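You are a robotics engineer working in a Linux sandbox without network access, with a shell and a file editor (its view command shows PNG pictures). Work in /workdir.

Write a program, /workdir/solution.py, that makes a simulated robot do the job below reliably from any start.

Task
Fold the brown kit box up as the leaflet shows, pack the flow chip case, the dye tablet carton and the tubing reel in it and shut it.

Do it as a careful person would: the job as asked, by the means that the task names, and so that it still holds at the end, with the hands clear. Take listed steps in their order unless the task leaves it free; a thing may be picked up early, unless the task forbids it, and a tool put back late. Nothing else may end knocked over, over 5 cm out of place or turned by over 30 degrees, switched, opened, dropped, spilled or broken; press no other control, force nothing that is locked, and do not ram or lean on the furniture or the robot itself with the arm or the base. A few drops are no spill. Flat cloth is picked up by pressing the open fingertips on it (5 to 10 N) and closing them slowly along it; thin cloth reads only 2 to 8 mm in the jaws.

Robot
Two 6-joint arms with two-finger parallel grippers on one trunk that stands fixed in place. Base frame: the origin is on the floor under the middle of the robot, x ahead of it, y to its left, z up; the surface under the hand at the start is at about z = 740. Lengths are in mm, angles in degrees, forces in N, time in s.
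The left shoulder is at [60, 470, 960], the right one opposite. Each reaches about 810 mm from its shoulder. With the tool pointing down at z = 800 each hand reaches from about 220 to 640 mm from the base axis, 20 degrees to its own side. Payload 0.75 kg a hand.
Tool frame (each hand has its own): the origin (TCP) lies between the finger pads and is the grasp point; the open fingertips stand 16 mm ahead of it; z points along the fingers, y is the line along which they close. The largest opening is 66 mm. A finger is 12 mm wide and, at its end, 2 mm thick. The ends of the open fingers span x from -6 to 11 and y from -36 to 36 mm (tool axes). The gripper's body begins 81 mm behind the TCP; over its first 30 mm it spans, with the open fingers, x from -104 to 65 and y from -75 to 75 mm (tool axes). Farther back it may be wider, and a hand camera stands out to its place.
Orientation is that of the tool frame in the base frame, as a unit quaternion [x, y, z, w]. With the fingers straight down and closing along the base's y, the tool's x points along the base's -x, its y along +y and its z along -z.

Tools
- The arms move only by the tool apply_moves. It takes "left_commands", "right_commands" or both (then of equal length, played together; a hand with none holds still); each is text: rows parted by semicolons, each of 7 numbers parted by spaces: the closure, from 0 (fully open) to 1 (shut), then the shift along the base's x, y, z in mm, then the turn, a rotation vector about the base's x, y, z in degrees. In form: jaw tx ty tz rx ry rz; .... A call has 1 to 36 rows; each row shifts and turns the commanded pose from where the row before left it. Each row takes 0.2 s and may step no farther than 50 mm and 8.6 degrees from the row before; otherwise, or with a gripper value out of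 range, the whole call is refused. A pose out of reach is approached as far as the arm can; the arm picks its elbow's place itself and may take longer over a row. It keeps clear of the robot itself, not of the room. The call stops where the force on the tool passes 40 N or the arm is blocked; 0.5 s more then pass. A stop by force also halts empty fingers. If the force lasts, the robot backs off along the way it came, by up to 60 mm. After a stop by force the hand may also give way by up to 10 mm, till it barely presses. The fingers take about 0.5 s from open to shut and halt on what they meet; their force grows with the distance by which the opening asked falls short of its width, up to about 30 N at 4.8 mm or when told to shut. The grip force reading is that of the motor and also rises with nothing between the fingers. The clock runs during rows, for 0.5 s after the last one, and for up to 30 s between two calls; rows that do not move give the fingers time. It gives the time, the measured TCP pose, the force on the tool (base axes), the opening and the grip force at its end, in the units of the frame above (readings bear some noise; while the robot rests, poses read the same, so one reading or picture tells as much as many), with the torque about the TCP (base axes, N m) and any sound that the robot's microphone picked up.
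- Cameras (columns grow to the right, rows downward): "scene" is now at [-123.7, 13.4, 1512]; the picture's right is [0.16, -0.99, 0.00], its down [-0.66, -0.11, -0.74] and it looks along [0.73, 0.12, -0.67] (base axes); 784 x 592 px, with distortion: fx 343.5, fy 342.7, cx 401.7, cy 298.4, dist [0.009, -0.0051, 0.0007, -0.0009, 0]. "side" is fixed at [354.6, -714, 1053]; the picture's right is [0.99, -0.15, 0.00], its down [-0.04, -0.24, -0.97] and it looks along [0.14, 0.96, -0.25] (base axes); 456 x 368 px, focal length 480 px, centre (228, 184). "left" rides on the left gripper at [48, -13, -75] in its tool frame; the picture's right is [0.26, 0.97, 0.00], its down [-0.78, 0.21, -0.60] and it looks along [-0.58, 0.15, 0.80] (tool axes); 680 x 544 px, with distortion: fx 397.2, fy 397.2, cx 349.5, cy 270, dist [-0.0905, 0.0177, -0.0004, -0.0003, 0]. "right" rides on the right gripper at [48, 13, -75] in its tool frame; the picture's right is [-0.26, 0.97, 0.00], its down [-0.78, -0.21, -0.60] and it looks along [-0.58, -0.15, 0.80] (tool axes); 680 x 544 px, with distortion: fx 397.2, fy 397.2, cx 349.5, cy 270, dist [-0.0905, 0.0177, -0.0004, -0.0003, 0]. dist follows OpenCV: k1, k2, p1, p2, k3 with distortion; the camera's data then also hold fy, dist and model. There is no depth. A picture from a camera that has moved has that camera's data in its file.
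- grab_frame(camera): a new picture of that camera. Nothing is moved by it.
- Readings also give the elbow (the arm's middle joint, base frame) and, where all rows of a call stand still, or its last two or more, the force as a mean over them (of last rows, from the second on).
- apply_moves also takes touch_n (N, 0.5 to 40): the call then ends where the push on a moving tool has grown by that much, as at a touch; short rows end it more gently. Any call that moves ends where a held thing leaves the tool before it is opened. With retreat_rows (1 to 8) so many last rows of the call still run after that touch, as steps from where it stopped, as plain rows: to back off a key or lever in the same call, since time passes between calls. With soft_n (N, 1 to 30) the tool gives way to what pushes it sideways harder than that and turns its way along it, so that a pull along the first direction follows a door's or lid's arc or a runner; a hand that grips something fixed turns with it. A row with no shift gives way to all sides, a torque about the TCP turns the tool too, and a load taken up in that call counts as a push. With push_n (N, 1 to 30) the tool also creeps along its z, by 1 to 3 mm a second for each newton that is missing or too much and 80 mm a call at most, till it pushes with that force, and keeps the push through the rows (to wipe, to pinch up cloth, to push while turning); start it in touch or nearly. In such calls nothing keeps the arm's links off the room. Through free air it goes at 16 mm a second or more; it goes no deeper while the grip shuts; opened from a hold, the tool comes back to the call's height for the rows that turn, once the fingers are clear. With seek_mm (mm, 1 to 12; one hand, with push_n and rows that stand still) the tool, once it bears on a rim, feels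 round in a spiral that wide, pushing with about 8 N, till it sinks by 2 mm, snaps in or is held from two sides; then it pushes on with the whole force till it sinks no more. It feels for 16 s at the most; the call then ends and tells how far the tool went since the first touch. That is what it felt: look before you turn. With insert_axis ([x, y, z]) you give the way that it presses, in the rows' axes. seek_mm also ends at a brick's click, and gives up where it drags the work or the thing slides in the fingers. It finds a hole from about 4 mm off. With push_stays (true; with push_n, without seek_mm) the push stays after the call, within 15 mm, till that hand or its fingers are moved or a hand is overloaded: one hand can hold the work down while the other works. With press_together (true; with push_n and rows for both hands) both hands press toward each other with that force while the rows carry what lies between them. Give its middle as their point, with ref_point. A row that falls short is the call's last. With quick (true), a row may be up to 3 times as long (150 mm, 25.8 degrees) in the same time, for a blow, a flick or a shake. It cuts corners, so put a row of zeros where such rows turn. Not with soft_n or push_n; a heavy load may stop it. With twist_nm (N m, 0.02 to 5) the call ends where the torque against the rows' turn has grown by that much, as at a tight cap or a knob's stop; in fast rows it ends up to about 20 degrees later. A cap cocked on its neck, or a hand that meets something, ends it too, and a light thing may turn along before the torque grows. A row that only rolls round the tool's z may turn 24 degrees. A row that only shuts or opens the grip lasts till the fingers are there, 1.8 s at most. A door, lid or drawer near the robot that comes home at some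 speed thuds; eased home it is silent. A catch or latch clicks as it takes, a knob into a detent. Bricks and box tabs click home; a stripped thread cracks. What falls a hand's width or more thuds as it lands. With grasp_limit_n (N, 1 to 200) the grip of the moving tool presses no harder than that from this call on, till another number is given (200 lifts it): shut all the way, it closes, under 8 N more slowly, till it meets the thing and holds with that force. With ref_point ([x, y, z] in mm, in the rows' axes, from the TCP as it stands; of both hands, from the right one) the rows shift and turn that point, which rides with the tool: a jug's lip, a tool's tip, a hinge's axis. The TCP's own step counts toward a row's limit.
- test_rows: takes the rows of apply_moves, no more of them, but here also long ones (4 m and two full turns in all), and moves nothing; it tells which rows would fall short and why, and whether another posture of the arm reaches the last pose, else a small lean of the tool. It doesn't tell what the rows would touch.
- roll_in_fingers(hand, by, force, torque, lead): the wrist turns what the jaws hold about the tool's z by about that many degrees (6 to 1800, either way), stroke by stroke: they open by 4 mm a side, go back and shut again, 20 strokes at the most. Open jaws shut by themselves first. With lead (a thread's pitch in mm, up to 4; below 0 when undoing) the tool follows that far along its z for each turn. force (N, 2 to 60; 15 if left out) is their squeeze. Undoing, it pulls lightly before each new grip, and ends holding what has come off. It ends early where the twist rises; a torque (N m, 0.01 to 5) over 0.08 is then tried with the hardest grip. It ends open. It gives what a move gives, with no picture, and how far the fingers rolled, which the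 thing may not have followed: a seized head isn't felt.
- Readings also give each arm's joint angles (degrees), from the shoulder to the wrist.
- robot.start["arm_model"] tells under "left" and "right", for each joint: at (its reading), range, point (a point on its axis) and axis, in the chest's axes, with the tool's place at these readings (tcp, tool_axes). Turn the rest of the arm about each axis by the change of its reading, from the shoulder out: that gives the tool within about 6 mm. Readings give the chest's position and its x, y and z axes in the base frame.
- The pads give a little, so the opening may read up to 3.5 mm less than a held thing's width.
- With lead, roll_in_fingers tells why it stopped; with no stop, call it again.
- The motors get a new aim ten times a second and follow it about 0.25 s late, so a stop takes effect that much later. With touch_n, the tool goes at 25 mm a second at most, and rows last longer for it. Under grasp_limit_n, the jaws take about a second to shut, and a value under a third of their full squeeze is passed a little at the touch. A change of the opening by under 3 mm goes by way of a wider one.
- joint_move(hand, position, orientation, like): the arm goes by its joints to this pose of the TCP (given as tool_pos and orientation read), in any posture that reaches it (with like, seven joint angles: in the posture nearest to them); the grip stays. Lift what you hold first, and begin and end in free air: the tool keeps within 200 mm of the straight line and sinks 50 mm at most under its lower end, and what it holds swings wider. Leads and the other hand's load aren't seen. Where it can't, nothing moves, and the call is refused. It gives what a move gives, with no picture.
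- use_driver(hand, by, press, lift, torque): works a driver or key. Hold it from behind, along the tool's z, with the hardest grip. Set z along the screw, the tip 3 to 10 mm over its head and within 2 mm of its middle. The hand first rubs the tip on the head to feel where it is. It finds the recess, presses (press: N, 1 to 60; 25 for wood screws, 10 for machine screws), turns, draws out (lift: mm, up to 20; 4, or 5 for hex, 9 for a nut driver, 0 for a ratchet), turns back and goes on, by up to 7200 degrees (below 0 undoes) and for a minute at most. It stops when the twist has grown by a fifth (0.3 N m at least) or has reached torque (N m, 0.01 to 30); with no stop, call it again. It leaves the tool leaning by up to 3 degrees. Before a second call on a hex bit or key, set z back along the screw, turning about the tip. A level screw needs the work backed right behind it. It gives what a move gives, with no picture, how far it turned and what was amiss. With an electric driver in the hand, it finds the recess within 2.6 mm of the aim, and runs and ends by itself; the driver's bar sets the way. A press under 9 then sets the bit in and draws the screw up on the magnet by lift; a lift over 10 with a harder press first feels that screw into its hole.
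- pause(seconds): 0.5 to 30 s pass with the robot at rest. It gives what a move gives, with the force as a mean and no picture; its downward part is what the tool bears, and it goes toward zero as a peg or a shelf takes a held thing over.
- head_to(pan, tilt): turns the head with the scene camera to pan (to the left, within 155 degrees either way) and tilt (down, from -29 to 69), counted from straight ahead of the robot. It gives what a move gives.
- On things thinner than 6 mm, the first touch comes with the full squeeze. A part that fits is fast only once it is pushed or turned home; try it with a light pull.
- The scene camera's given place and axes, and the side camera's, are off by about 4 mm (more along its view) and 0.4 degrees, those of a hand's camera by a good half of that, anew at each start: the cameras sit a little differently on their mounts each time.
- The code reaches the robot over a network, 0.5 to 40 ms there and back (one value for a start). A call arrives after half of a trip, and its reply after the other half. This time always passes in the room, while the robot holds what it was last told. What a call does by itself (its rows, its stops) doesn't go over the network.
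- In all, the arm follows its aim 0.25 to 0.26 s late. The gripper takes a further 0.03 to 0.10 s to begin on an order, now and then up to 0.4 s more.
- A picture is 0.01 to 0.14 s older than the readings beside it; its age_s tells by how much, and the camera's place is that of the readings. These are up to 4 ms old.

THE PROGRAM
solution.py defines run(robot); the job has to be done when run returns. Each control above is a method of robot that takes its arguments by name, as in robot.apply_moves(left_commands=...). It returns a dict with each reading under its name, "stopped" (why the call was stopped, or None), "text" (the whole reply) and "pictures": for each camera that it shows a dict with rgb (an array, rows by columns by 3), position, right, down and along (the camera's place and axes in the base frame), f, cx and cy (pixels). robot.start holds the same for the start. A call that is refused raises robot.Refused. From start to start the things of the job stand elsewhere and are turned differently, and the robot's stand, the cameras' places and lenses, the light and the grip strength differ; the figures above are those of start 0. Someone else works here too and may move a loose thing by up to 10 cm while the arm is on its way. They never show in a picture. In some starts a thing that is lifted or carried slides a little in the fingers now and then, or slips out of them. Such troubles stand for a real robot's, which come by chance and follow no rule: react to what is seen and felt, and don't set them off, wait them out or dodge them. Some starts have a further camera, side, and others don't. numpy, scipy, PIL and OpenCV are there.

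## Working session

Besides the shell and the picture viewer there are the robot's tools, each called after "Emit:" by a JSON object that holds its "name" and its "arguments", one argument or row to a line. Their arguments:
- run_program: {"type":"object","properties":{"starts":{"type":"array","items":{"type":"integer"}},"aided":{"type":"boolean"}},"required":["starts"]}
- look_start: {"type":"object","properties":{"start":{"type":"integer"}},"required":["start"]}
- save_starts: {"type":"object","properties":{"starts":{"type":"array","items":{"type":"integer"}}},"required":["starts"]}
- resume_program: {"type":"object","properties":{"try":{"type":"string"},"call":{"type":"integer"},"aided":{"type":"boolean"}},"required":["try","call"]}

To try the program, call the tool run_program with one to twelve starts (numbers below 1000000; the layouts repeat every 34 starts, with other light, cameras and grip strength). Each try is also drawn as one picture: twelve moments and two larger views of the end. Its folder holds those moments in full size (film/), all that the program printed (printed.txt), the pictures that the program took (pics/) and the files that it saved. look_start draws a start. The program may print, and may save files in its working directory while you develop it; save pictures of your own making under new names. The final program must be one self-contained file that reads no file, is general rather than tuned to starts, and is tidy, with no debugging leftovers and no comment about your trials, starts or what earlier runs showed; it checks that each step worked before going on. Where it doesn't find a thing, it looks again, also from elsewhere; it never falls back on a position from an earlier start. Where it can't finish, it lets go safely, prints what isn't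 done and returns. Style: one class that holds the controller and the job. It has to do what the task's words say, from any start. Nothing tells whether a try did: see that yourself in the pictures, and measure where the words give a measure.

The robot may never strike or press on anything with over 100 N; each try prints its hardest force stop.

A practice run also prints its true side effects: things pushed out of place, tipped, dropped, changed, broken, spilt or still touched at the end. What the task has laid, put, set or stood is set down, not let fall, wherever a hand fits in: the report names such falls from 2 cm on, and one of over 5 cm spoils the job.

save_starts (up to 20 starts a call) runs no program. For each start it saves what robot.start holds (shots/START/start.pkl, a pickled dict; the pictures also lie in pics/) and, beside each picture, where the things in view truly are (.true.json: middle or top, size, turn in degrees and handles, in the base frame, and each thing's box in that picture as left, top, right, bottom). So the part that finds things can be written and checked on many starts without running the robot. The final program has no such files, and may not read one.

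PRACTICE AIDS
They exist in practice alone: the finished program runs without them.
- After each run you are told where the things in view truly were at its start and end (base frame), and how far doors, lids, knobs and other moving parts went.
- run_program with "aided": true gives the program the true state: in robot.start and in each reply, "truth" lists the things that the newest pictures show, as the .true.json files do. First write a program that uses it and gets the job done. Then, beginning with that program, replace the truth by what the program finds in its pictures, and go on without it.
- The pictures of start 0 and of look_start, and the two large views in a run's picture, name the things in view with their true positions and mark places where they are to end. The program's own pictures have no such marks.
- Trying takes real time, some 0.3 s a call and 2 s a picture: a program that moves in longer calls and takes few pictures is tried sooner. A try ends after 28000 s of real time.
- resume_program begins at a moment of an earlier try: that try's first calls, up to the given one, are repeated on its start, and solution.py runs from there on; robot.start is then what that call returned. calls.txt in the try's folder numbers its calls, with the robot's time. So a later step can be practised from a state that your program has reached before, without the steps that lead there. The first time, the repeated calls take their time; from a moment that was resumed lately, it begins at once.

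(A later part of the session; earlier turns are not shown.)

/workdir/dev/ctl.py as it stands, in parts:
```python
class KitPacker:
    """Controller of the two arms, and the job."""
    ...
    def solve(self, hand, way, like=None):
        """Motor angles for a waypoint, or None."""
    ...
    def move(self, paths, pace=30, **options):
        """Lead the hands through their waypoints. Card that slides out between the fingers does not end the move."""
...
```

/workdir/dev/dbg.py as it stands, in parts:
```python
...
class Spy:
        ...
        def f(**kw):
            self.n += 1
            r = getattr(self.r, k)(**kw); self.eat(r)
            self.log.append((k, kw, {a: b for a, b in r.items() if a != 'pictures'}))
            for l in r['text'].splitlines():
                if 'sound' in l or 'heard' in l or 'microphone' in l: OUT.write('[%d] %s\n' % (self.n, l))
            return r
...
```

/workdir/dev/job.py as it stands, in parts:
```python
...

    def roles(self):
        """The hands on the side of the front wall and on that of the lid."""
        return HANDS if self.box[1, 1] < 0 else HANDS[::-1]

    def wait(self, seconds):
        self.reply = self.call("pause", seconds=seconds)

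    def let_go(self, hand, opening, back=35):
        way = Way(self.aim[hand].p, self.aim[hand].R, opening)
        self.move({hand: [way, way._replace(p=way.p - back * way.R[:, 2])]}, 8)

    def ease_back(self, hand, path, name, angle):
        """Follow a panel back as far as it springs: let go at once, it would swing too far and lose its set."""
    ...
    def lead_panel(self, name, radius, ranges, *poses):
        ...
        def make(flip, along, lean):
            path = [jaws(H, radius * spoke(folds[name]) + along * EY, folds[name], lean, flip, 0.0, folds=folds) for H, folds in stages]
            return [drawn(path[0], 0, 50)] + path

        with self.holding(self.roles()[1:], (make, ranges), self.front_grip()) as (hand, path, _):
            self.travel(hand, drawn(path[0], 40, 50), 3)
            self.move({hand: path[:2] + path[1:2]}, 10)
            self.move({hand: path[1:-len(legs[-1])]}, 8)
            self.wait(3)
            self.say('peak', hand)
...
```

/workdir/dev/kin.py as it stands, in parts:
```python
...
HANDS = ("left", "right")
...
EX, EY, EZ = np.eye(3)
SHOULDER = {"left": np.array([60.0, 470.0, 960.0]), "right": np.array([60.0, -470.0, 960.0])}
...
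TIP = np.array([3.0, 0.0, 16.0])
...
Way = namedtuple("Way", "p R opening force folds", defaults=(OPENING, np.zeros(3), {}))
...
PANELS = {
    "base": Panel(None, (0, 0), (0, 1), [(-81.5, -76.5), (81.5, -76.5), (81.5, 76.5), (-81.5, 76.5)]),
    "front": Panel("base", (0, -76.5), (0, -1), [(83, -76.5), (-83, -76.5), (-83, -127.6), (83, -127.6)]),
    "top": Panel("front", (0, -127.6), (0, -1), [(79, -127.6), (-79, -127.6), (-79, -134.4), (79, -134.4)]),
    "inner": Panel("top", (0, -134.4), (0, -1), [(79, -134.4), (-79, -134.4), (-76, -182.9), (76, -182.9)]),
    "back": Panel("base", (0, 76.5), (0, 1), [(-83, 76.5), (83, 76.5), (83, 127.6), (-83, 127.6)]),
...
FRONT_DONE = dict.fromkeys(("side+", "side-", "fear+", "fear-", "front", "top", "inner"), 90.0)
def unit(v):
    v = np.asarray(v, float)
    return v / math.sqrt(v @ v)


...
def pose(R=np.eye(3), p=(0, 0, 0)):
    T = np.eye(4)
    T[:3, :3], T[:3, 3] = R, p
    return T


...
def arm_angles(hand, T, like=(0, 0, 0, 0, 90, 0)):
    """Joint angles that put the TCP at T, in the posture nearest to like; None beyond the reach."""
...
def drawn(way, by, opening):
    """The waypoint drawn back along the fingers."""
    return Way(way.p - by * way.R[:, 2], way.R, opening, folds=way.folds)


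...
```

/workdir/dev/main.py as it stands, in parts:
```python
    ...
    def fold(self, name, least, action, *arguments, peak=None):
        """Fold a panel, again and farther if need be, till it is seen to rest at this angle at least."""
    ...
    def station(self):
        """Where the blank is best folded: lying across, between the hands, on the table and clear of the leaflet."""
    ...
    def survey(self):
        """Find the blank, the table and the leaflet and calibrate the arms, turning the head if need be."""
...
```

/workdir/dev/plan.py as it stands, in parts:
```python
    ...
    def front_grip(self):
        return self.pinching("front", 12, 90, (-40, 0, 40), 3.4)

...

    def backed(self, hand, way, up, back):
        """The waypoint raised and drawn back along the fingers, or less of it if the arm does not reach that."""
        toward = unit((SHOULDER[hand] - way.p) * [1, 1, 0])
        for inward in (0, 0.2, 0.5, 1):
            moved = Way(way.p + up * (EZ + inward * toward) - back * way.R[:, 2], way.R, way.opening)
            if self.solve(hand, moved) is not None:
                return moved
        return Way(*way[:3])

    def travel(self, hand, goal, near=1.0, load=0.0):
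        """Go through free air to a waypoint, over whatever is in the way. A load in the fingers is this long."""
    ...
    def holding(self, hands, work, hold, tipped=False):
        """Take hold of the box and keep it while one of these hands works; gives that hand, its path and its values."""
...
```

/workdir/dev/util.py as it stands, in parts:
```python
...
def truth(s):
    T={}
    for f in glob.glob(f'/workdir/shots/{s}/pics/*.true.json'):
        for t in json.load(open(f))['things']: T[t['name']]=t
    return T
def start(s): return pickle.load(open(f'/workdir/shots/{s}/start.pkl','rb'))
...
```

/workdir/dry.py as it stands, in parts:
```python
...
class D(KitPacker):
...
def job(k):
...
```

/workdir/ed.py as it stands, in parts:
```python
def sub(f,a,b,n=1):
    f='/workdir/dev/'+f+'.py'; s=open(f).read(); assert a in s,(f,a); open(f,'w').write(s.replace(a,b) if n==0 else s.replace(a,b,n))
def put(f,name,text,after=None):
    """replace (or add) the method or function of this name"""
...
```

```bash
cd /workdir && cat dev/main.py; cat dry.py; cat e23.py
```

```text
    # ------------------------------------------------------------------ moving things

    def sliding(self, hold, source, goal):
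        """A task: take this hold of what lies in the frame source, slide it into the frame goal and let go."""
        way_there, T = difference(source, goal)[[0, 1, 2, 5]], inverse(self.box) @ source
        frames = [T @ flat(*part * way_there) @ inverse(T) for part in steps(0, 1, 0.25)]

        def make(*values):
            path = hold[0](*values)
            back = [way._replace(folds=None) for way in path[::-1]]
            return path + [placed(T, back)[0] for T in frames[1:-1]] + placed(frames[-1], back)
        return make, hold[1]

    def fingering(self, name, source):
        """A task: press both fingertips on top of a thing."""
        length, width, height = SIZES[name]

        def make(flip, lean, twist):
            way = Way(np.zeros(3), turn(EZ, twist + 90 * flip) @ turn(EY, lean) @ DOWN, length - 26)
            way = raised(way, height / 2 - lowest(way))
            return placed(inverse(self.box) @ source, [raised(way, 12), way, way._replace(force=-4 * EZ)])
        return make, [(-45, 0, 45), (-100, 0, 100) if length == width else (-15, 0, 15)]

    def slide(self, plan):
        self.note('slide', plan.hand, plan.cost, np.round(plan.values) if plan.hand else '')
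        if plan.cost > HARDEST:
            raise RuntimeError("the hands cannot slide it")
        paths = {hand: placed(self.box, path) for hand, path in ((plan.hand, plan.path), (OTHER[plan.hand], plan.hold)) if path}
        for hand, path in paths.items():
            self.travel(hand, path[0], 3)
        self.confirm_box()
        self.move(paths, 6)
        self.park(*paths)

    def slide_box(self, goal):
        """Slide the box by its front wall, or till that is locked with a hand pressed on either end."""
        if self.angles["front"] > 80:
            self.slide(self.choose(HANDS, *self.sliding(self.front_grip(), self.box, goal)))
        else:
            ends = (-170, -150, -40) if self.angles["front"] < 8 else (-45, -35, -10), (85, 105, 115)
            holds = [self.sliding(self.pressing("base", (-60, 0, 60), vs, 5), self.box, goal) for vs in ends]
            self.slide(self.team(self.roles()[:1], *holds))
        self.box = goal
        self.observe()

    def carrying(self, name, source, goal):
        """A task: take a thing across its width and set it down at the goal, turned any way, or else in its place in the box."""
        length, width, height = SIZES[name]
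        source, disc, boxed = inverse(self.box) @ source, length == width, goal is None
        goal = flat(*SLOTS[name], CARD + height / 2, 0) if boxed else inverse(self.box) @ goal

        def make(flip, lean, twist, spin):
            grip = Way(np.zeros(3), turn(EZ, twist * disc + 90 + 90 * flip) @ turn(EY, lean) @ DOWN, min(width + 22, OPENING))
            grip = raised(grip, (1.5 if disc else 4) - height / 2 - lowest(grip))
            take, = placed(source, [grip])
            give, = placed(goal @ flat(0, 0, 0, 180 * round(spin / 180) if boxed and not disc else spin), [drawn(grip, 0, width + 8)])
            return [take, raised(take, 25), raised(give, 65 if boxed else 25), give]
        return make, [(-40, 0, 40), (-100, 0, 100), (-180, 0, 180)]

    def find_things(self, pictures):
        """Note where these pictures show the things, and which of them lie in the box, clear of the lid's wings and flap."""
        for name in SIZES:
            found = next((T for T in (self.find_thing(cam, name) for cam in pictures) if T is not None), None)
            if found is not None:
                inside = np.abs(carry(inverse(self.box) @ found, corners_of(name))[:, :2] - (0, 7)).max(0) < (76, 70)
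                self.things[name], self.packed = found, self.packed | {name} if inside.all() else self.packed - {name}
            elif name not in self.packed:
                self.things.pop(name, None)

    def observe(self, *names):
        """Look at the box and the things with all cameras, turning the head if need be. True if one has been moved."""
        before = {"box": self.box, **{name: T for name, T in self.things.items() if name not in self.packed}}
        for pan, tilt in GAZES[::-1]:
            pictures = [self.look(camera) for camera in CAMERAS]
            if self.track(pictures, *names) or any(self.track(pictures, *CHAINS[name]) for name in ("back", "front")):
                if len(self.packed) < len(SIZES):
                    self.find_things(pictures)
                now = {**before, "box": self.box, **self.things}
                return any(np.linalg.norm((now[name] - T)[:3, 3]) > 30 for name, T in before.items())
            self.reply = self.call("head_to", pan=pan, tilt=tilt)
        raise RuntimeError("the box is not to be seen")

    def search(self, name):
        """Look for a thing from above the different parts of the table."""
        for y, hand in itertools.product((100, 300, 500), HANDS):
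            if name not in self.things:
                R = turn(EY, -25) @ turn(EZ, 180 - 30 * SIDE[hand]) @ DOWN
                with contextlib.suppress(RuntimeError):
                    self.travel(hand, Way(np.array([400.0, SIDE[hand] * y, 1010]), R), 50)
                    self.find_things([self.look(hand), self.look("scene")])
                self.park(hand)
        if name not in self.things:
            raise RuntimeError(f"the {name} is not to be seen")

    def move_thing(self, name, goal=None):
        """Pick a thing up after a close look at it and set it down at the goal. One that lies too far off is slid nearer."""
        source, (length, width, height) = self.things.pop(name), SIZES[name]
        if self.choose(HANDS, *self.carrying(name, source, source)).cost > 1:
            return self.slide(self.choose(HANDS, *self.sliding(self.fingering(name, source), source, self.free_spot(source, []))))
        plan = self.arrange(lambda: self.choose(HANDS, *self.carrying(name, source, goal), tries=600))
        hand = plan.hand
        self.travel(hand, self.backed(hand, self.viewpoint(hand, source[:3, 3], self.box[:3, :3] @ plan.path[0].R, 150), 35, 0), 8)
        seen = self.find_thing(self.look(hand), name)
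        if seen is None or np.linalg.norm((seen - source)[:3, 3]) > 25:
            raise RuntimeError(f"the {name} is not where it was")
        seen = seen @ flat(0, 0, 0, 180 * round((heading(source) - heading(seen)) / 180))
        self.note('seen', difference(source, seen)[[0, 1, 5]], self.score)
        take, lifted, over, give = placed(self.box, self.carrying(name, seen, goal)[0](*plan.values))
        self.reach(hand, [lifted])
        self.move({hand: [take]}, 6)
        if self.miss(hand)[2] > 7:
            raise RuntimeError(f"the fingers have come down on the {name}")
        take, lifted, over, held = (drawn(way, 0, 0.0) for way in (take, lifted, over, give))
        self.move({hand: [take] * 6}, 45, grasp_limit_n=15)
        self.check_grip(hand, name)
        self.move({hand: [lifted]}, 8)
        self.check_grip(hand, name)
        self.travel(hand, over, 1.5, length)
        self.check_grip(hand, name)
        self.follow(hand, [raised(held, 22), raised(held, -1)], 7)
        self.move({hand: [give] * 3 + [drawn(give, over.p[2] - give.p[2], give.opening)]}, 8, grasp_limit_n=200)

    def check_grip(self, hand, name):
        if self.reply[hand + "_opening"] < 10:
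            raise RuntimeError(f"the {name} is not in the fingers")

    def free_spot(self, source, zones):
        """The nearest place within easy reach that is clear of these zones, the blank, the leaflet and the things."""
        spots = TOP_VIEW[55:115:3, 35:-35:3].reshape(-1, 3)
        apart = np.linalg.norm(spots[:, None, :2] - self.room_points()[::3, :2], axis=2).min(1)
        room = np.min([apart - 105, within(self.table, spots) - 70]
                      + [-within(zone, spots) - 45 for zone in zones + [footprint(self.box)]], 0)
        x, y, _ = spots[np.argmin(np.linalg.norm(spots - source[:3, 3], axis=1) - 20 * np.minimum(room, 0))]
        return flat(x, y, source[2, 3], heading(source))

    # ------------------------------------------------------------------ the job

    def withdraw(self):
        """Let go of whatever is held and draw both hands back along their fingers."""
        for hand in HANDS:
            way = self.aim[hand]
            if np.linalg.norm(way.p - self.park_pose(hand).p) > 5:
                way = drawn(way, 0, min(max(way.opening, self.reply[hand + "_opening"] + 12), OPENING))
                with contextlib.suppress(RuntimeError):
                    self.move({hand: [way, way, self.backed(hand, way, 5, 45)]}, 8, grasp_limit_n=200)

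    def attempt(self, action, *arguments):
        """Do something, let go if it goes wrong, and take the hands out of the way."""
        self.note('DO', action.__name__, *[a for a in arguments if np.isscalar(a)])
        try:
            action(*arguments)
        except RuntimeError as setback:
            print("Setback:", setback)
            self.note('SETBACK', setback)
            self.withdraw()
        self.angles["tipped"] = 0
        self.park(*HANDS)

    def fold(self, name, least, action, *arguments, peak=None):
        """Fold a panel, again and farther if need be, till it is seen to rest at this angle at least."""
        more = 0
        for _ in range(5):
            if self.angles[name] >= least - more / 2:
                return
            self.attempt(action, *arguments, *[peak + more] if peak else [])
            if self.observe(*CHAINS.get(name, [name])) and self.angles["back"] < 80:
                self.make_room()
            more += 4 * (self.angles[name] > least - 12)
        if self.angles[name] < least - more / 2:
            raise RuntimeError(f"the {name} panel does not stay folded")

    def station(self):
        """Where the blank is best folded: lying across, between the hands, on the table and clear of the leaflet."""
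        side = -np.sign(self.box[1, 1])

        def fault(at):
            box = flat(at[0], side * at[1], self.box[2, 3], 90 + 90 * side + at[2])
            gap = -within(footprint(box), self.leaflet[self.leaflet[:, 2] < TABLE_Z + 5]).max(initial=-999)
            edge = within(self.table, carry(box, [(0, -180, 0), (0, 315, 0)])).min()
            hindering = within(carry(box, WORK_ZONE), [T[:3, 3] for T in self.things.values()]) > -25
            return (np.sum(((np.array(at) - (392, 60, 0)) / (25, 20, 8)) ** 2) + 0.4 * hindering.sum()
                    + 10 * short(gap, 90) + 100 * short(gap, 25) + 100 * short(edge, 125)), box

        return min(map(fault, itertools.product(range(300, 460, 5), range(30, 91, 10), range(-16, 17, 4))), key=lambda f: f[0])[1]

    def survey(self):
        """Find the blank, the table and the leaflet and calibrate the arms, turning the head if need be."""
        for hand in sorted(HANDS, key=lambda hand: -SIDE[hand] * self.aim[hand].p[1]):
            self.aim[hand] = self.park_pose(hand)
            self.posture[hand] = self.solve(hand, self.aim[hand])
            self.anchor(hand, self.posture[hand])
        for pan, tilt in GAZES[:1] + GAZES:
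            self.reply = self.call("head_to", pan=pan, tilt=tilt)
            scene = self.look("scene")
            if self.find_blank(scene):
                self.find_room(scene)
                if self.calibrate(scene):
                    return self.observe()
        raise RuntimeError("the box is not to be seen")

    def make_room(self):
        """Put the things out of the way and slide the blank to its station."""
        goal = self.station()
        self.note('station', goal[:2, 3], heading(goal))
        slides = 0
        for _ in range(10):
            swept = np.float32(np.vstack([footprint(self.box), footprint(goal)])[:, :2])
            zones = [carry(goal, WORK_ZONE), cv2.convexHull(swept)[:, 0]]
            hindering = [name for name, T in self.things.items()
                         if name not in self.packed and max(within(zone, [T[:3, 3]]) for zone in zones) > -25]
            if hindering:
                source = self.things.pop(hindering[0])
                spot, self.things[hindering[0]] = self.free_spot(source, zones), source
                self.attempt(self.move_thing, hindering[0], spot)
            elif np.abs(difference(goal, self.box) / (7, 12, 9, 9, 9, 3)).max() > 1 + slides / 3:
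                slides += 1
                self.attempt(self.slide_box, goal)
            else:
                return
            self.observe()

    def fold_tray(self):
        sides = ("side-", "side+") if self.box[0, 0] < 0 else ("side+", "side-")
        for name in sides:
            if self.angles[name] < 18:
                self.fold("lid", 13, self.cock_lid, peak=70)
                self.fold(name, 18, self.start_side, name)
            self.fold(name, 79, self.fold_side, name, peak=146)
        for name in ("fear+", "fear-"):
            self.fold(name, 78, self.fold_ear, name, peak=150)
        self.fold("front", 28, self.raise_front)
        self.fold("front", 89, self.roll_over)
        for name in ("bear+", "bear-"):
            self.fold(name, 88, self.fold_ear, name, peak=161)

    def fold_lid(self):
        if self.angles["wing+"] < 25:
            self.fold("back", 30, self.raise_back)
        for name, s in (("wing+", 1), ("wing-", -1)):
            self.fold(name, 28, self.lead_panel, name, 24, np.sort(s * np.array([(26, 30, 33), (45, 75, 95)])), {name: 90}, {name: 50})
        self.fold("flap", 30, self.lead_panel, "flap", 20, [(-20, 0, 20), (-40, 0, 40)],
                  {"back": 5, "lid": 0, "flap": 90}, {"back": 5, "lid": 5, "flap": 50})
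        for name in ("wing+", "wing-"):
            self.fold(name, 87, self.fold_on_lid, name, peak=153)
        self.fold("flap", 60, self.fold_on_lid, "flap", peak=114)
        self.fold("back", 30, self.raise_back)

    def pack(self):
        for _ in range(12):
            left = [name for name in SLOTS if name not in self.packed]
            if not left:
                return
            self.search(left[0])
            self.attempt(self.move_thing, left[0])
            self.observe()
        raise RuntimeError("not all things are in the box")

    def do_job(self):
        stages = {"finding the box": self.survey, "making room": self.make_room, "folding the walls": self.fold_tray,
                  "folding the lid": self.fold_lid, "packing": self.pack, "shutting": lambda: self.fold("lid", 86, self.shut)}
        for done, stage in enumerate(stages.values()):
            try:
                stage()
            except RuntimeError as reason:
                self.withdraw()
                with contextlib.suppress(RuntimeError):
                    self.park(*HANDS)
                return print(f"Not done: {', '.join(list(stages)[done:])} ({reason}).")
        print("The box is folded, packed and shut.")
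# dry run of the whole job against an ideal robot: dry.py starts... (V=1 for all notes)
import sys,pickle,os,time,io,re,numpy as np,multiprocessing as mp
sys.path.insert(0,'/workdir/dev'); from util import truth,start
os.makedirs('/tmp/dry',exist_ok=True)
src=''.join(open('dev/'+f+'.py').read() for f in ('kin','ctl','vis','plan','job','main')); os.chdir('/tmp/dry'); exec(compile(src,'src','exec'))
class D(KitPacker):
    score=0
    def read_angles(s,h): return s.posture[h]-s.trim[h] if h in s.trim else KitPacker.read_angles(s,h)
    learn_lag=say=check_grip=lambda *a,**k:None
    track=lambda *a:True
    def look(s,n): return KitPacker.look(s,n)
    def note(s,*a): s.log.append(a)
    def find_things(s,*a): s.things=dict(s.world)
    def find_thing(s,c,n): return s.world[n]
    def sliding(s,hold,source,goal):
        for n,T in s.world.items():
            if T is source: s.world[n]=goal; s.slid=1
        return super().sliding(hold,source,goal)
    def move_thing(s,n,goal=None):
        s.slid=0; super().move_thing(n,goal)
        if not s.slid: s.packed.add(n) if goal is None else s.world.update({n:goal})
    def attempt(s,action,*a):
        k=len(s.log); lid=s.angles['lid']; super().attempt(action,*a)
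        if any(l[0]=='SETBACK' for l in s.log[k:]): return
        n=a[0] if a and isinstance(a[0],str) else ''
        s.angles.update({'cock_lid':{'lid':34},'start_side':{n:35,'lid':lid*.63},'fold_side':{n:83},'fold_ear':{n:92},'raise_front':{'front':48,'top':10,'inner':8},'roll_over':FRONT_DONE,
          'raise_back':{'back':50,'lid':26},'lead_panel':{n:49} if n!='flap' else {n:45,'back':0,'lid':17},'fold_on_lid':{n:68 if n=='flap' else 92,'lid':8},'shut':{'lid':92,'back':89,'flap':86}}.get(action.__name__,{}))
def job(k):
    st=start(k); T=truth(k)
    class R:
        Refused=Exception; start=st
        def __getattr__(s,k): return lambda **kw: dict(st,stopped=None,text='',left_force=np.zeros(3),right_force=np.zeros(3))
    d=D(R()); d.log=[]; t=time.process_time(); sys.stdout=io.StringIO()
    d.world={n:flat(*T[n]['centre'],T[n]['yaw']) for n in SIZES}
    try:
        d.calibrate=lambda c: setattr(d,'look',lambda *a:True) or True; d.survey()
        d.make_room()
        if not os.environ.get('ROOM'): d.fold_tray(); d.fold_lid()
        else: d.angles.update(FRONT_DONE,**{'bear+':92,'bear-':92,'wing+':92,'wing-':92,'flap':68,'back':50,'lid':26})
        d.pack()
        if not os.environ.get('ROOM'): d.attempt(d.shut)
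    except Exception as e:
        import traceback; d.log.append(('EXC',repr(e)[:120],[(f.name,f.lineno) for f in traceback.extract_tb(e.__traceback__)][:0:-1][:3]))
    out='%d (%.0fs):'%(k,time.process_time()-t); do=''
    for l in d.log:
        if l[0]=='DO': do=l[1][:6]+':'+''.join(x[:5] for x in l[2:3] if isinstance(x,str)); out+=' mv' if l[-1] is True else ''
        elif l[0] in('plan','slide','carry','travel'):
            c=[x for x in l if isinstance(x,float)][0]
            if c>.9 or os.environ.get('V') or l[0]=='slide' and 'move' in do: out+=' %s%s=%.1f'%(do,'' if l[0] in('plan','carry') else '/'+l[0],c)
        elif l[0]=="seen": pass
        elif l[0]=='shift': out+=' %s<%.1f %d,%d,%d>'%(do,l[1],*l[2])
        elif l[0]=='station': out+=' @%d,%d,%d'%(*l[1],l[2]%360)
        else: out+=' [%s %s]'%(do,' '.join(map(str,l))[:200 if l[0]=='EXC' else 30])
    return out[:int(os.environ.get('W',400))]
for o in mp.Pool(2).imap(job,map(int,sys.argv[1:])): print(o)
def experiment(d):
    if not RESUME:
        d.survey(); d.note('cal', d.residual); d.make_room()
    d.fold_tray(); d.fold_lid(); d.pack()
    d.fold('lid', 86, d.shut); d.note('END', d.reply.get('time_s'))
```

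```bash
cd /workdir && cat dev/dbg.py build.py ed.py n.sh pic.py
```

```text
np.set_printoptions(precision=2, suppress=True, linewidth=200)
SHORT = {'right side':'side+','left side':'side-','right front ear':'fear+','left front ear':'fear-','right back ear':'bear+','left back ear':'bear-','front wall':'front','wall top':'top','inner wall':'inner','back wall':'back','lid':'lid','lid flap':'flap','right lid wing':'wing+','left lid wing':'wing-'}
def truth_angles(T):
    A = {SHORT[k[14:]]: t['now'] for k, t in T.items() if k[14:] in SHORT}
    for k, t in T.items():
        n = SHORT.get(k[14:], '')
        if 'ear' in n and 'side' + n[-1] not in A and 'brown kit box' in T:
            a = np.array(t['axis']) @ turn(EZ, T['brown kit box']['yaw']); s = 1 if n[-1] == '+' else -1
            a = a * s * (1 if n[0] == 'b' else -1); A['side' + n[-1]] = math.degrees(math.atan2(math.hypot(a[1], a[2]), s * a[0]))
    if 'back' not in A and 'brown kit box lid' in T and T['brown kit box']['tilt'] < 2: A['back'] = math.degrees(math.asin(min(1, (T['brown kit box lid']['pivot'][2] - 741.5) / 51.1)))
    return A
class Spy:
    def __init__(self, robot):
        self.r = robot; self.start = robot.start; self.n = 0; self.log = []; self.truth = {}; self.npic = 0
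        self.eat(robot.start)
    def eat(self, r):
        self.fresh = [t['name'] for t in r.get('truth', [])]
        for t in r.get('truth', []): self.truth[t['name']] = t
    def __getattr__(self, k):
        def f(**kw):
            self.n += 1
            r = getattr(self.r, k)(**kw); self.eat(r)
            self.log.append((k, kw, {a: b for a, b in r.items() if a != 'pictures'}))
            for l in r['text'].splitlines():
                if 'sound' in l or 'heard' in l or 'microphone' in l: OUT.write('[%d] %s\n' % (self.n, l))
            return r
        return f
OUT = open('notes.txt', 'w')
class Dev(KitPacker):
    def __init__(self, robot):
        super().__init__(Spy(robot)); self.robot.Refused = robot.Refused; self.shots = []
    def note(self, *a):
        OUT.write('[%d] ' % self.robot.n + ' '.join('%.2f' % x if isinstance(x, float) else str(x) for x in a) + '\n'); OUT.flush()
    def true_box(self):
        b = self.robot.truth['brown kit box']; return pose(turn(EZ, b['yaw']), [*b['centre'][:2], TABLE_Z])
    def true_angles(self):
        return truth_angles({k: self.robot.truth[k] for k in self.robot.fresh})
    def tell(self, tag, hand=None):
        s = ''
        if 'brown kit box' in self.robot.truth:
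            b = self.robot.truth['brown kit box']
            s = 'box %d %d %d y%d t%d ' % (*b['centre'], b['yaw'], b['tilt']) + ' '.join('%s=%.1f' % kv for kv in sorted(self.true_angles().items()) if abs(kv[1]) > .25)
        if hand:
            s += ' | tip %s err %s F %s' % (carry(inverse(self.box), self.tip(hand)[:3, 3]).round(1), ((self.tip(hand)[:3, 3] - self.aim[hand][0]) @ self.box[:3, :3]).round(1), (np.array(self.reply[hand + '_force']) @ self.box[:3, :3]).round(1))
        self.note(tag, s)
    def say(self, tag, hand=None, cam='scene'):
        if self.robot.truth: self.look(cam); self.report(tag, hand, self.true_angles())
    def report(self, tag, hand, now):
        last = self.__dict__.setdefault('said', {})
        b = self.robot.truth['brown kit box']; now['box'] = np.array([*b['centre'], b['yaw'], b['tilt']])
        now.update({k[:3]: np.array([*t['centre'], t['yaw'], t['tilt']]) for k, t in self.robot.truth.items() if k in SIZES})
        s = ' '.join('%s=%s' % (k, np.round(v).astype(int)) for k, v in sorted(now.items()) if np.abs(wrap(v - last.get(k, 0))).max() > 2.4)
        last.update({k: v for k, v in now.items() if np.abs(wrap(v - last.get(k, 0))).max() > 2.4})
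        if hand: s += ' | err %s F %s o %.0f' % (((self.tip(hand)[:3, 3] - self.aim[hand][0]) @ self.box[:3, :3]).round().astype(int), (np.array(self.reply[hand + '_force']) @ self.box[:3, :3]).round().astype(int), self.reply[hand + '_opening'])
        self.note(tag, s)
    def cheat(self, seen):
        got = truth_angles(seen); self.angles.update(got)
        A, B = [], []
        for k, t in seen.items():
            if k[14:] in SHORT and 'wing' not in k:
                A.append(hinge_frame(SHORT[k[14:]], self.angles)[:3, 3]); B.append(t['pivot'])
        T = self.true_box()
        x = least_squares(lambda x: (carry(nudged(T, [x[0], x[1], 0, 0, 0, x[2]]), A) - B)[:, :2].ravel(), np.zeros(3)).x
        T = nudged(T, [x[0], x[1], 0, 0, 0, x[2]])
        if 'bias' not in self.__dict__: self.bias = self.box @ inverse(T)
        self.box = self.bias @ T
    def track(self, pictures, *names):
        seen = {}
        for s in self.shots[-len(pictures):]: seen.update(s['truth']); s['track'] = (tuple(c['name'] for c in pictures), names)
        ok = super().track(pictures, *names)
        if not ok or self.score < .8: self.note('TRACK', ok, self.score)
        if 'brown kit box' in seen and self.things:
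            box, angles = self.box, dict(self.angles); self.cheat(seen); e = difference(self.box, box)[[0, 1, 5]]; A = truth_angles(seen)
            bad = {k: round(angles[k] - v) for k, v in A.items() if abs(angles[k] - v) > (15 if k in ('top', 'inner') else 7)}
            if len(pictures) == 3: self.report('=>', None, A)
            if np.abs(e).max() > 3 or bad and len(pictures) == 3: self.note('ERR', e.round(), *['%s%+d' % kv for kv in bad.items()])
            self.box, self.angles = box, angles
        elif len(pictures) == 3:
            last = self.__dict__.setdefault('said', {}); now = dict(self.angles, box=np.array([*self.box[:2, 3], heading(self.box)]))
            new = {k: v for k, v in now.items() if np.abs(v - last.get(k, 0)).max() > 3.5}; last.update(new)
            self.note('~>', *['%s=%s' % (k, np.round(v).astype(int)) for k, v in new.items()])
        return ok
    def observe(self, *names):
        r = super().observe(*names); self.mark(str(self.robot.n)); r and self.note('MOVED'); len(self.things) < 3 and self.note('things', list(self.things)); return r
    def why(self, hand, path, other):
        out = {}
        for loc in path:
            way, = placed(self.box, [loc]); q = self.solve(hand, way); t, o = self.card_points(way.folds)
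            if q is None: return 'no reach'
            for k, v in dict(q=short([*(JOINT_RANGE[1] - q), *(q - JOINT_RANGE[0]), q[4] - 12], 18), table=short((HAND_SHELL @ way.R[2]).min() + way.p[2] - TABLE_Z - 5, 25), room=short(clearance(way, self.room_points()), (12, 30)), hand=short(np.subtract(clearance(way, other), 12), 35), card=short(np.add(clearance(loc, o), (2, 0)), (6, 20)), own=short(np.add(clearance(loc, t), (7, 0)), (5, 15))).items(): out[k] = max(out.get(k, 0), v)
        return ' '.join('%s %.1f' % kv for kv in out.items() if kv[1] > .15)
    def state(self):
        s = {k: v for k, v in self.__dict__.items() if k not in ('robot', 'shots', 'reply')}
        s['aim'] = {h: tuple(w) for h, w in self.aim.items()}
        return pickle.loads(pickle.dumps(s))
    def look(self, name):
        cam = super().look(name)
        self.shots.append(dict({k: v for k, v in cam.items() if not (isinstance(v, np.ndarray) and v.size > 100)}, n=self.robot.n, state=self.state(), reply={k: v for k, v in self.reply.items() if k != 'pictures'}, truth={k: self.robot.truth[k] for k in self.robot.fresh}))
        return cam
    def move(self, paths, *a, **k):
        super().move(paths, *a, **k)
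        self.robot.log[-1][2]['ctl'] = {h: (self.command[h], self.way[h], self.posture[h] - self.trim[h], self.aim[h].force) for h in paths}
    def mark(self, tag):
        pickle.dump(self.state(), open('state_%s.pkl' % tag, 'wb')); tag.isdigit() or self.note('MARK ' + tag, 't', self.reply.get('time_s'))
    def restore(self, blob, n):
        self.__dict__.update(pickle.loads(blob)); self.robot.n = n
        self.aim = {h: Way(*w) for h, w in self.aim.items()}
        if self.lead['left'].shape != LEAD.shape: self.lead = {h: LEAD.copy() for h in HANDS}; self.lags = {h: [] for h in HANDS}
    def finish(self):
        pickle.dump((self.shots, self.robot.log), open('log.pkl', 'wb'))
def run(robot):
    d = Dev(robot)
    try:
        if RESUME: d.restore(*RESUME)
        experiment(d)
    except Exception as e:
        import traceback; d.note('EXC', repr(e)[:150], [(f.name, f.lineno) for f in traceback.extract_tb(e.__traceback__)][:1:-1][:4]); print('EXCEPTION')
    d.finish()
tn=lambda a: math.tan(math.radians(a)); sn=lambda a: math.sin(math.radians(a)); cs=lambda a: math.cos(math.radians(a))
import sys,re,os
# build.py experiment.py [rundir tag]
src=''.join(open('dev/'+f).read() for f in ('kin.py','ctl.py','vis.py','plan.py','job.py','main.py','dbg.py') if os.path.exists('dev/'+f))+open(sys.argv[1]).read()
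if len(sys.argv)>2:
    n=int(sys.argv[3]) if sys.argv[3].isdigit() else int(re.findall(r'\[(\d+)\] MARK %s '%re.escape(sys.argv[3]),open(f'runs/{sys.argv[2]}/notes.txt').read())[-1])
    src+='\nRESUME=(%r,%d)\n'%(open(f'runs/{sys.argv[2]}/state_{sys.argv[3]}.pkl','rb').read(),n); print('call',n)
else: src+='\nRESUME=None\n'
open('solution.py','w').write(src); compile(src,'s','exec')
def sub(f,a,b,n=1):
    f='/workdir/dev/'+f+'.py'; s=open(f).read(); assert a in s,(f,a); open(f,'w').write(s.replace(a,b) if n==0 else s.replace(a,b,n))
def put(f,name,text,after=None):
    """replace (or add) the method or function of this name"""
    import re
    f='/workdir/dev/'+f+'.py'; s=open(f).read()
    def span(name):
        m=re.search(r'^( *)(@[\w.()]+\n *)?def %s\('%name,s,re.M)
        if not m: return None
        e=re.search(r'\n+(?= {0,%d}\S)'%len(m.group(1)),s[m.end():])
        return m.start(),(m.end()+e.start() if e else len(s.rstrip('\n')))
    sp=span(name); text=text.strip('\n'); gap='\n\n' if text.startswith(' ') else '\n\n\n'
    if sp and not text: s=s[:sp[0]]+s[sp[1]:].lstrip('\n')
    elif sp: s=s[:sp[0]]+text+s[sp[1]:]
    elif after: e=span(after)[1]; s=s[:e]+gap+text+s[e:]
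    else: s=s.rstrip('\n')+gap+text+'\n'
    open(f,'w').write(s)
#!/bin/bash
# compact notes of a run: n.sh run [first call] [last call]
python3 - "$@" <<'P'
import sys,re,glob
f=sorted(glob.glob('runs/%s/notes.txt'%(sys.argv[1].replace('_','_start') if len(sys.argv)>1 else '*')))[-1]; a,b=(list(map(int,sys.argv[2:]))+[0,9999][len(sys.argv[2:]):])
o=''
for l in open(f):
    m=re.match(r'\[(\d+)\] (.*)',l)
    if not m or not a<=int(m[1])<=b: continue
    t=re.sub(r'\s+',' ',m[2]).replace('[ ','[').replace('. ',' ').replace('.]',']').replace(' | err ',' e').replace(' F [',' F[')
    o+='\n%s %s:'%(m[1],t[3:30]) if t.startswith('DO') else ' '+t[:170]+';'
print(o)
P
# pic.py run call -> picture path
import sys,pickle,glob,os
def pics(run):
    run=run if 'start' in run else run.replace('_','_start')
    sh,log=pickle.load(open(f'/workdir/runs/{run}/log.pkl','rb'))
    fs=sorted(glob.glob(f'/workdir/runs/{run}/pics/*.png'),key=lambda f:int(os.path.basename(f).split('_')[0]))
    return sh,fs
if __name__=='__main__':
    sh,fs=pics(sys.argv[1]); fs=fs[len(fs)-len(sh):]
    for n in sys.argv[2:]:
        print(*[f for s,f in zip(sh,fs) if s['n']==int(n)])
```

```bash
cd /workdir && cat > /tmp/dbg1.py <<'E'
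import sys,re
s=open('/workdir/dry.py').read()
s=s.replace("for o in mp.Pool(2).imap(job,map(int,sys.argv[1:])): print(o)","")
exec(s)
old=KitPacker.plan
def plan(self,paths,pace=30):
    r=old(self,paths,pace)
    import traceback
    st=[f.name for f in traceback.extract_stack()]
    if r is None and st[-2]=='move':
        for hand, rows in self.rows(paths, pace).items():
            q=self.posture[hand]
            for i,way in enumerate(rows):
                g=self.solve(hand,way,q)
                if g is None or np.abs(g-q).max()>25:
                    print(st[-4:],hand,i,len(rows),q.round(),None if g is None else g.round(), arm_angles(hand, pose(way.R, way.p - way.R @ TIP), q).round(),file=sys.stderr)
                    for w in paths[hand]: print('   ',self.solve(hand,w),w.folds,file=sys.stderr)
                    raise SystemExit
                q=g
    return r
KitPacker.plan=plan
np.set_printoptions(precision=0,suppress=True)
print(job(int(sys.argv[1])),file=sys.stderr)
E
OMP_NUM_THREADS=1 python3 /tmp/dbg1.py 19
```

```text
19 (88s): @380,60,180 start_:side+<1.7 28,0,0> raise_:<1.0 0,35,0> lead_p:wing-<3.8 -84,-35,0> [lead_p:wing- EXC AttributeError("'NoneType' object has no attribute 'round'") [('plan', 16), ('move', 509), ('let_go', 1116)]]
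```

```bash
cd /workdir && ./n.sh 048_19 | grep -n -E "raise_back|lead_panel|fold_on" | cut -c1-420
```

```text
17:498 raise_back: plan right 0.00 [1 0 0]; peak bear-=94 box=[381 69 741 -178 0] fear+=91 fear-=91 front=90 lid=131 e[-2.6 3.1 0.3] F[5 8 4] o 66; => box=[381 67 741 -178 0] fear+=90 fear-=90 front=90 lid=70;
18:521 lead_panel wing+ 24: shift 4.95 [-28 -35 0] 0.40; slide left 0.08 [1 0 0]; => box=[354 20 742 -178 0] inner=97 lid=66 top=82; plan right 0.16 [-1 28 89]; peak box=[354 21 742 -177 0] e[-1.6 -0.5 1 ] F[2 4 0] o 0; => ;
19:550 lead_panel wing+ 24: plan right 0.53 [1 31 80]; peak box=[354 22 741 -178 0] top=83 wing+=88 e[1.3 -1.2 0.6] F[2 3 1] o 2; => box=[354 22 742 -178 0] wing+=49;
20:571 lead_panel wing- 24: plan right 0.20 [1 -32 -64]; peak box=[353 23 742 -177 0] wing-=88 e[-0.7 0.2 1.5] F[-3 -2 -1] o 2; => inner=96 wing-=49;
21:592 lead_panel flap 20: plan right 0.10 [1 0 0]; peak flap=86 lid=8 e[-0.5 0.6 1.6] F[1 1 2] o 2; => back=-1 box=[353 24 742 -177 0] flap=45 lid=18;
22:613 fold_on_lid wing+ 153: shift 0.95 [0 0 0] 0.95; plan right 0.95 [1 25 0 40 47]; peak back=-2 box=[353 23 742 -177 1] lid=2 wing+=157 e[-1.6 2.4 -1.4] F[3 1 3] o 48; => lid=9 wing+=94;
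23:652 fold_on_lid wing- 153: plan right 0.52 [1 -17 24 -34 46]; peak box=[355 21 742 -178 0] lid=2 wing-=162 e[1.4 1.2 -3.5] F[-1 2 3] o 47; => box=[355 20 742 -178 1] lid=9 wing-=96;
24:687 fold_on_lid flap 114: plan right 0.55 [1 -12 22 21 39]; peak box=[355 20 742 -177 0] flap=120 lid=2 e[1.1 -2.6 -0.5] F[1 4 1] o 39; => box=[355 20 742 -177 1] flap=70 lid=9;
25:720 raise_back: plan right 0.44 [1 0 0]; peak back=33 bear+=172 box=[361 24 741 -176 0] fear+=91 fear-=91 front=90 lid=126 wing+=107 wing-=107 e[-5.3 4.1 7.3] F[7 14 14] o 65; => back=13 bear+=102 bear-=102 box=[361 21 741 -175 0] fear+=90 fear-=90 front=90 lid=69 wing+=94 wing-=96;
26:741 raise_back: plan right 0.00 [1 0 0]; peak back=32 bear+=172 bear-=172 box=[369 26 741 -174 0] fear-=91 front=90 lid=126 wing+=104 wing-=105 e[-11.5 12.2 3.7] F[6 16 13] o 65; => back=12 bear+=103 bear-=103 box=[366 21 741 -174 0] fear-=90 front=90 lid=71 wing+=94 wing-=96;
27:762 raise_back: plan right 0.00 [1 0 0]; peak back=30 bear+=172 box=[378 30 741 -171 0] fear+=91 fear-=91 front=90 lid=126 wing+=103 wing-=104 e[-13.4 11.4 3.4] F[2 8 6] o 66; => back=13 bear+=103 box=[369 21 741 -173 0] fear+=90 fear-=90 front=90 lid=72 wing+=94 wing-=96;
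28:783 raise_back: plan right 0.00 [1 0 0]; peak back=30 bear+=172 box=[382 31 741 -170 0] fear+=91 fear-=91 front=90 lid=126 wing+=103 wing-=105 e[-14.1 13.3 2.6] F[1 10 6] o 66; => back=13 bear+=103 box=[376 22 741 -170 0] fear+=90 fear-=90 front=90 lid=72 wing+=94 wing-=96; EXC RuntimeError('the back panel does not stay folded') [('fold', 1403), ('fold_lid', 1473)];
```

```bash
cd /workdir && cat > /tmp/c2.py <<'E'
import sys,re
s=open('/workdir/dry.py').read()
s=s.replace("for o in mp.Pool(2).imap(job,map(int,sys.argv[1:])): print(o)","")
exec(s)
def mk(k):
    st=start(k); T=truth(k)
    class R:
        Refused=Exception; start=st
        def __getattr__(s,k): return lambda **kw: dict(st,stopped=None,text='',left_force=np.zeros(3),right_force=np.zeros(3))
    d=D(R()); d.log=[]; d.world={}
    d.calibrate=lambda c: setattr(d,'look',lambda *a:True) or True; d.survey(); d.box=d.station(); return d
class Got(Exception): pass
def cost(d,action,*a):
    def arrange(planner,folds=()):
        old=d.angles; d.angles={**old,**dict(folds)}; p=planner(); d.angles=old; raise Got(p)
    d.arrange=arrange
    try: action(*a)
    except Got as g: return g.args[0]
E
cat > /tmp/c3.py <<'E'
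exec(open('/tmp/c2.py').read())
def f(k):
    d=mk(k); out='%d %s leaf %d\n'%(k,d.box[:2,3].round(),d.leaflet[:,0].min())
    for back,lid in ((50,26),(35,22),(22,22),(10,30),(5,50)):
        d.angles.update(FRONT_DONE,**{'bear+':92,'bear-':92,'back':back,'lid':lid}); out+='  %d/%d:'%(back,lid)
        for name,s in (('wing+',1),('wing-',-1)):
            p=cost(d,d.lead_panel,name,24,np.sort(s*np.array([(26,30,33),(45,75,95)])),{name:90},{name:50})
            p2=cost(d,d.lead_panel,name,24,np.sort(s*np.array([(0,20,33),(-20,45,95)])),{name:90},{name:50})
            out+=' %s %.1f %s / %.1f %s'%(name,p.cost,np.round(p.values) if p.hand else '',p2.cost,np.round(p2.values) if p2.hand else '')
        out+='\n'
    return out
for o in mp.Pool(2).imap(f,map(int,sys.argv[1:])): print(o)
E
OMP_NUM_THREADS=1 python3 /tmp/c3.py 19 7 21 5
```

```text
19 [380.  60.] leaf 572
  50/26: wing+ 0.1 [ 1. 30. 75.] / 0.1 [ 1. 14. 64.] wing- 1.1 [  1. -33. -84.] / 1.1 [  1. -33. -84.]
  35/22: wing+ 0.2 [ 1. 32. 86.] / 0.2 [ 1. 33. 87.] wing- 0.2 [  1. -33. -67.] / 0.2 [  1. -33. -67.]
  22/22: wing+ 0.2 [ 1. 33. 86.] / 0.1 [ 1. 33. 86.] wing- 0.1 [  1. -33. -65.] / 0.1 [  1. -32. -65.]
  10/30: wing+ 0.3 [ 1. 31. 87.] / 0.3 [ 1. 33. 87.] wing- 0.1 [ -1. -31. -85.] / 0.1 [ -1. -33. -85.]
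  5/50: wing+ 0.3 [ 1. 30. 87.] / 0.2 [ 1. 33. 87.] wing- 0.2 [  1. -32. -66.] / 0.2 [  1. -33. -66.]

7 [390. -60.] leaf 632
  50/26: wing+ 1.3 [-1. 33. 86.] / 1.3 [-1. 33. 86.] wing- 0.1 [ -1. -30. -75.] / 0.1 [ -1. -15. -55.]
  35/22: wing+ 0.2 [-1. 33. 68.] / 0.2 [-1. 33. 68.] wing- 0.1 [ -1. -32. -86.] / 0.2 [ -1. -33. -86.]
  22/22: wing+ 0.2 [-1. 32. 66.] / 0.2 [-1. 33. 66.] wing- 0.1 [ -1. -31. -84.] / 0.1 [ -1. -32. -85.]
  10/30: wing+ 0.1 [ 1. 31. 86.] / 0.2 [-1. 30. 66.] wing- 0.1 [ -1. -29. -85.] / 0.1 [ -1. -32. -86.]
  5/50: wing+ 0.2 [-1. 33. 67.] / 0.2 [-1. 33. 67.] wing- 0.2 [ -1. -31. -87.] / 0.2 [ -1. -33. -87.]

21 [320.  60.] leaf 477
  50/26: wing+ 0.1 [-1. 31. 54.] / 0.1 [-1. 22. 56.] wing- 0.4 [  1. -32. -72.] / 0.4 [  1. -33. -73.]
  35/22: wing+ 0.2 [-1. 32. 57.] / 0.2 [-1. 33. 57.] wing- 0.2 [  1. -32. -67.] / 0.2 [  1. -33. -67.]
  22/22: wing+ 1.0 [ 1. 32. 90.] / 1.1 [ 1. 31. 90.] wing- 0.2 [  1. -33. -66.] / 0.2 [ -1. -33. -86.]
  10/30: wing+ 1.5 [ 1. 33. 90.] / 1.5 [ 1. 33. 90.] wing- 0.1 [ -1. -30. -75.] / 0.1 [ -1. -29. -83.]
  5/50: wing+ 0.5 [ 1. 33. 88.] / 0.6 [ 1. 33. 88.] wing- 0.2 [  1. -32. -68.] / 0.2 [  1. -33. -68.]

5 [390.  60.] leaf 579
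  50/26: wing+ 0.1 [ 1. 30. 75.] / 0.1 [ 1. 14. 64.] wing- 1.3 [  1. -33. -86.] / 1.3 [  1. -33. -86.]
  35/22: wing+ 0.1 [ 1. 32. 86.] / 0.1 [ 1. 33. 87.] wing- 0.2 [  1. -33. -68.] / 0.2 [  1. -33. -68.]
  22/22: wing+ 0.1 [ 1. 31. 84.] / 0.1 [ 1. 32. 86.] wing- 0.5 [ -1. -33. -88.] / 0.5 [ -1. -32. -88.]
  10/30: wing+ 0.1 [ 1. 32. 86.] / 0.2 [ 1. 33. 84.] wing- 0.2 [ -1. -31. -85.] / 0.1 [ -1. -32. -87.]
  5/50: wing+ 0.2 [ 1. 32. 87.] / 0.2 [ 1. 33. 87.] wing- 0.4 [  1. -33. -72.] / 0.4 [  1. -33. -72.]
```

```bash
cd /workdir && cat > p.py <<'E'
from ed import *
sub('job','''            return [drawn(path[0], 0, 50)] + path

        with self.holding(self.roles()[1:], (make, ranges), self.front_grip()) as (hand, path, _):
            self.travel(hand, drawn(path[0], 40, 50), 3)
            self.move({hand: path[:2] + path[1:2]}, 10)
            self.move({hand: path[1:-len(legs[-1])]}, 8)
''','''            return [drawn(path[0], 40, 50), *path, drawn(path[-1], 40, 50)]

        with self.holding(self.roles()[1:], (make, ranges), self.front_grip()) as (hand, (before, *path, _), _):
            self.travel(hand, before, 3)
            self.move({hand: [drawn(path[0], 0, 50), path[0], path[0]]}, 10)
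            self.move({hand: path[:-len(legs[-1])]}, 8)
''')
put('job','let_go','''
    def let_go(self, hand, opening, back=35):
        way = drawn(self.aim[hand], 0, opening)
        self.move({hand: [way, self.backed(hand, way, 0, back)]}, 8)
''')
put('plan','backed','''
    def backed(self, hand, way, up, back):
        """The waypoint raised and drawn back along the fingers, or less of it if the arm does not reach that."""
        toward = unit((SHOULDER[hand] - way.p) * [1, 1, 0])
        for share, inward in itertools.product((1, 0.6), (0, 0.2, 0.5, 1)):
            moved = Way(way.p + up * (EZ + inward * toward) - share * back * way.R[:, 2], way.R, way.opening)
            if self.solve(hand, moved) is not None:
                return moved
        return Way(*way[:3])
''')
put('job','roles','''
    def roles(self):
        """The hands on the side of the front wall and on that of the lid."""
        return HANDS if self.box[1, 1] < 0 else HANDS[::-1]

    def near_and_far(self, kind):
        """The two panels of this kind, with the one that is nearer to the robot first."""
        return [kind + mark for mark in ("+-" if self.box[0, 0] < 0 else "-+")]
''')
sub('main','''        sides = ("side-", "side+") if self.box[0, 0] < 0 else ("side+", "side-")
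        for name in sides:
''','''        for name in self.near_and_far("side")[::-1]:
''')
sub('main','''        if self.angles["wing+"] < 25:
            self.fold("back", 30, self.raise_back)
        for name, s in (("wing+", 1), ("wing-", -1)):
            self.fold(name, 28, self.lead_panel, name, 24, np.sort(s * np.array([(26, 30, 33), (45, 75, 95)])), {name: 90}, {name: 50})
''','''        if max(self.angles["wing+"], self.angles["wing-"]) < 25:
            self.fold("back", 30, self.raise_back)
        for name in self.near_and_far("wing"):
            ranges = np.sort(PANELS[name].outward[0] * np.array([(26, 30, 33), (45, 75, 95)]))
            self.fold(name, 28, self.lead_panel, name, 24, ranges, {"back": 31, name: 90}, {"back": 31, name: 50})
''')
E
python3 p.py && time OMP_NUM_THREADS=1 python3 dry.py 19 7 21 32 30 5
```

```text
Still running in the background as job /tmp/bash_jobs.1000/2af9de8b31d1 (pid 7857).
```

```bash
cat /tmp/bash_jobs.1000/2af9de8b31d1/stdout /tmp/bash_jobs.1000/2af9de8b31d1/stderr
```

```text
19 (187s): @380,60,180 start_:side+<1.7 28,0,0> raise_:<1.0 0,35,0> move_t:tubin<4.8 -84,-35,0> move_t:tubin/slide=0.1
7 (190s): @390,-60,0 raise_:<1.0 0,0,12> fold_o:wing-<1.0 28,0,0> move_t:flow <1.9 0,35,0> move_t:flow /slide=0.1 move_t:dye t<inf -28,35,0> move_t:dye t/slide=0.1
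21 (107s): @320,60,180 start_:side+<4.2 0,0,0> start_:side+=4.2 [start_:side+ SETBACK the hands have no room] start_:side+<4.2 0,0,0> start_:side+=4.2 [start_:side+ SETBACK the hands have no room] start_:side+<4.2 0,0,0> start_:side+=4.2 [start_:side+ SETBACK the hands have no room] start_:side+<4.2 0,0,0> start_:side+=4.2 [start_:side+ SETBACK the hands have no room] start_:side+<4.2 0,0,0> start
32 (35s): @315,60,180 start_:side-<3.9 0,0,0> start_:side-=3.9 [start_:side- SETBACK the hands have no room] start_:side-<4.0 0,0,0> start_:side-=4.0 [start_:side- SETBACK the hands have no room] start_:side-<3.9 0,0,0> start_:side-=3.9 [start_:side- SETBACK the hands have no room] start_:side-<3.9 0,0,0> start_:side-=3.9 [start_:side- SETBACK the hands have no room] start_:side-<4.0 0,0,0> start_
30 (379s): @370,60,176 start_:side-<1.1 0,0,12> start_:side+<2.5 0,0,0> start_:side+=2.5 fold_e:fear-<1.5 -28,0,0> raise_:<1.0 0,35,0> lead_p:wing-<2.5 0,35,-12> fold_o:wing+<3.3 56,0,0> fold_o:wing-<1.4 -28,0,0> move_t:tubin<4.6 -28,-70,0> move_t:tubin/slide=0.1 move_t:dye t/slide=1.8
5 (107s): @390,50,180 move_t:dye t/slide=0.2

real	10m13.458s
user	16m45.754s
sys	0m0.664s
```

```bash
cd /workdir && python3 build.py e23.py
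```

```text
(no output)
```

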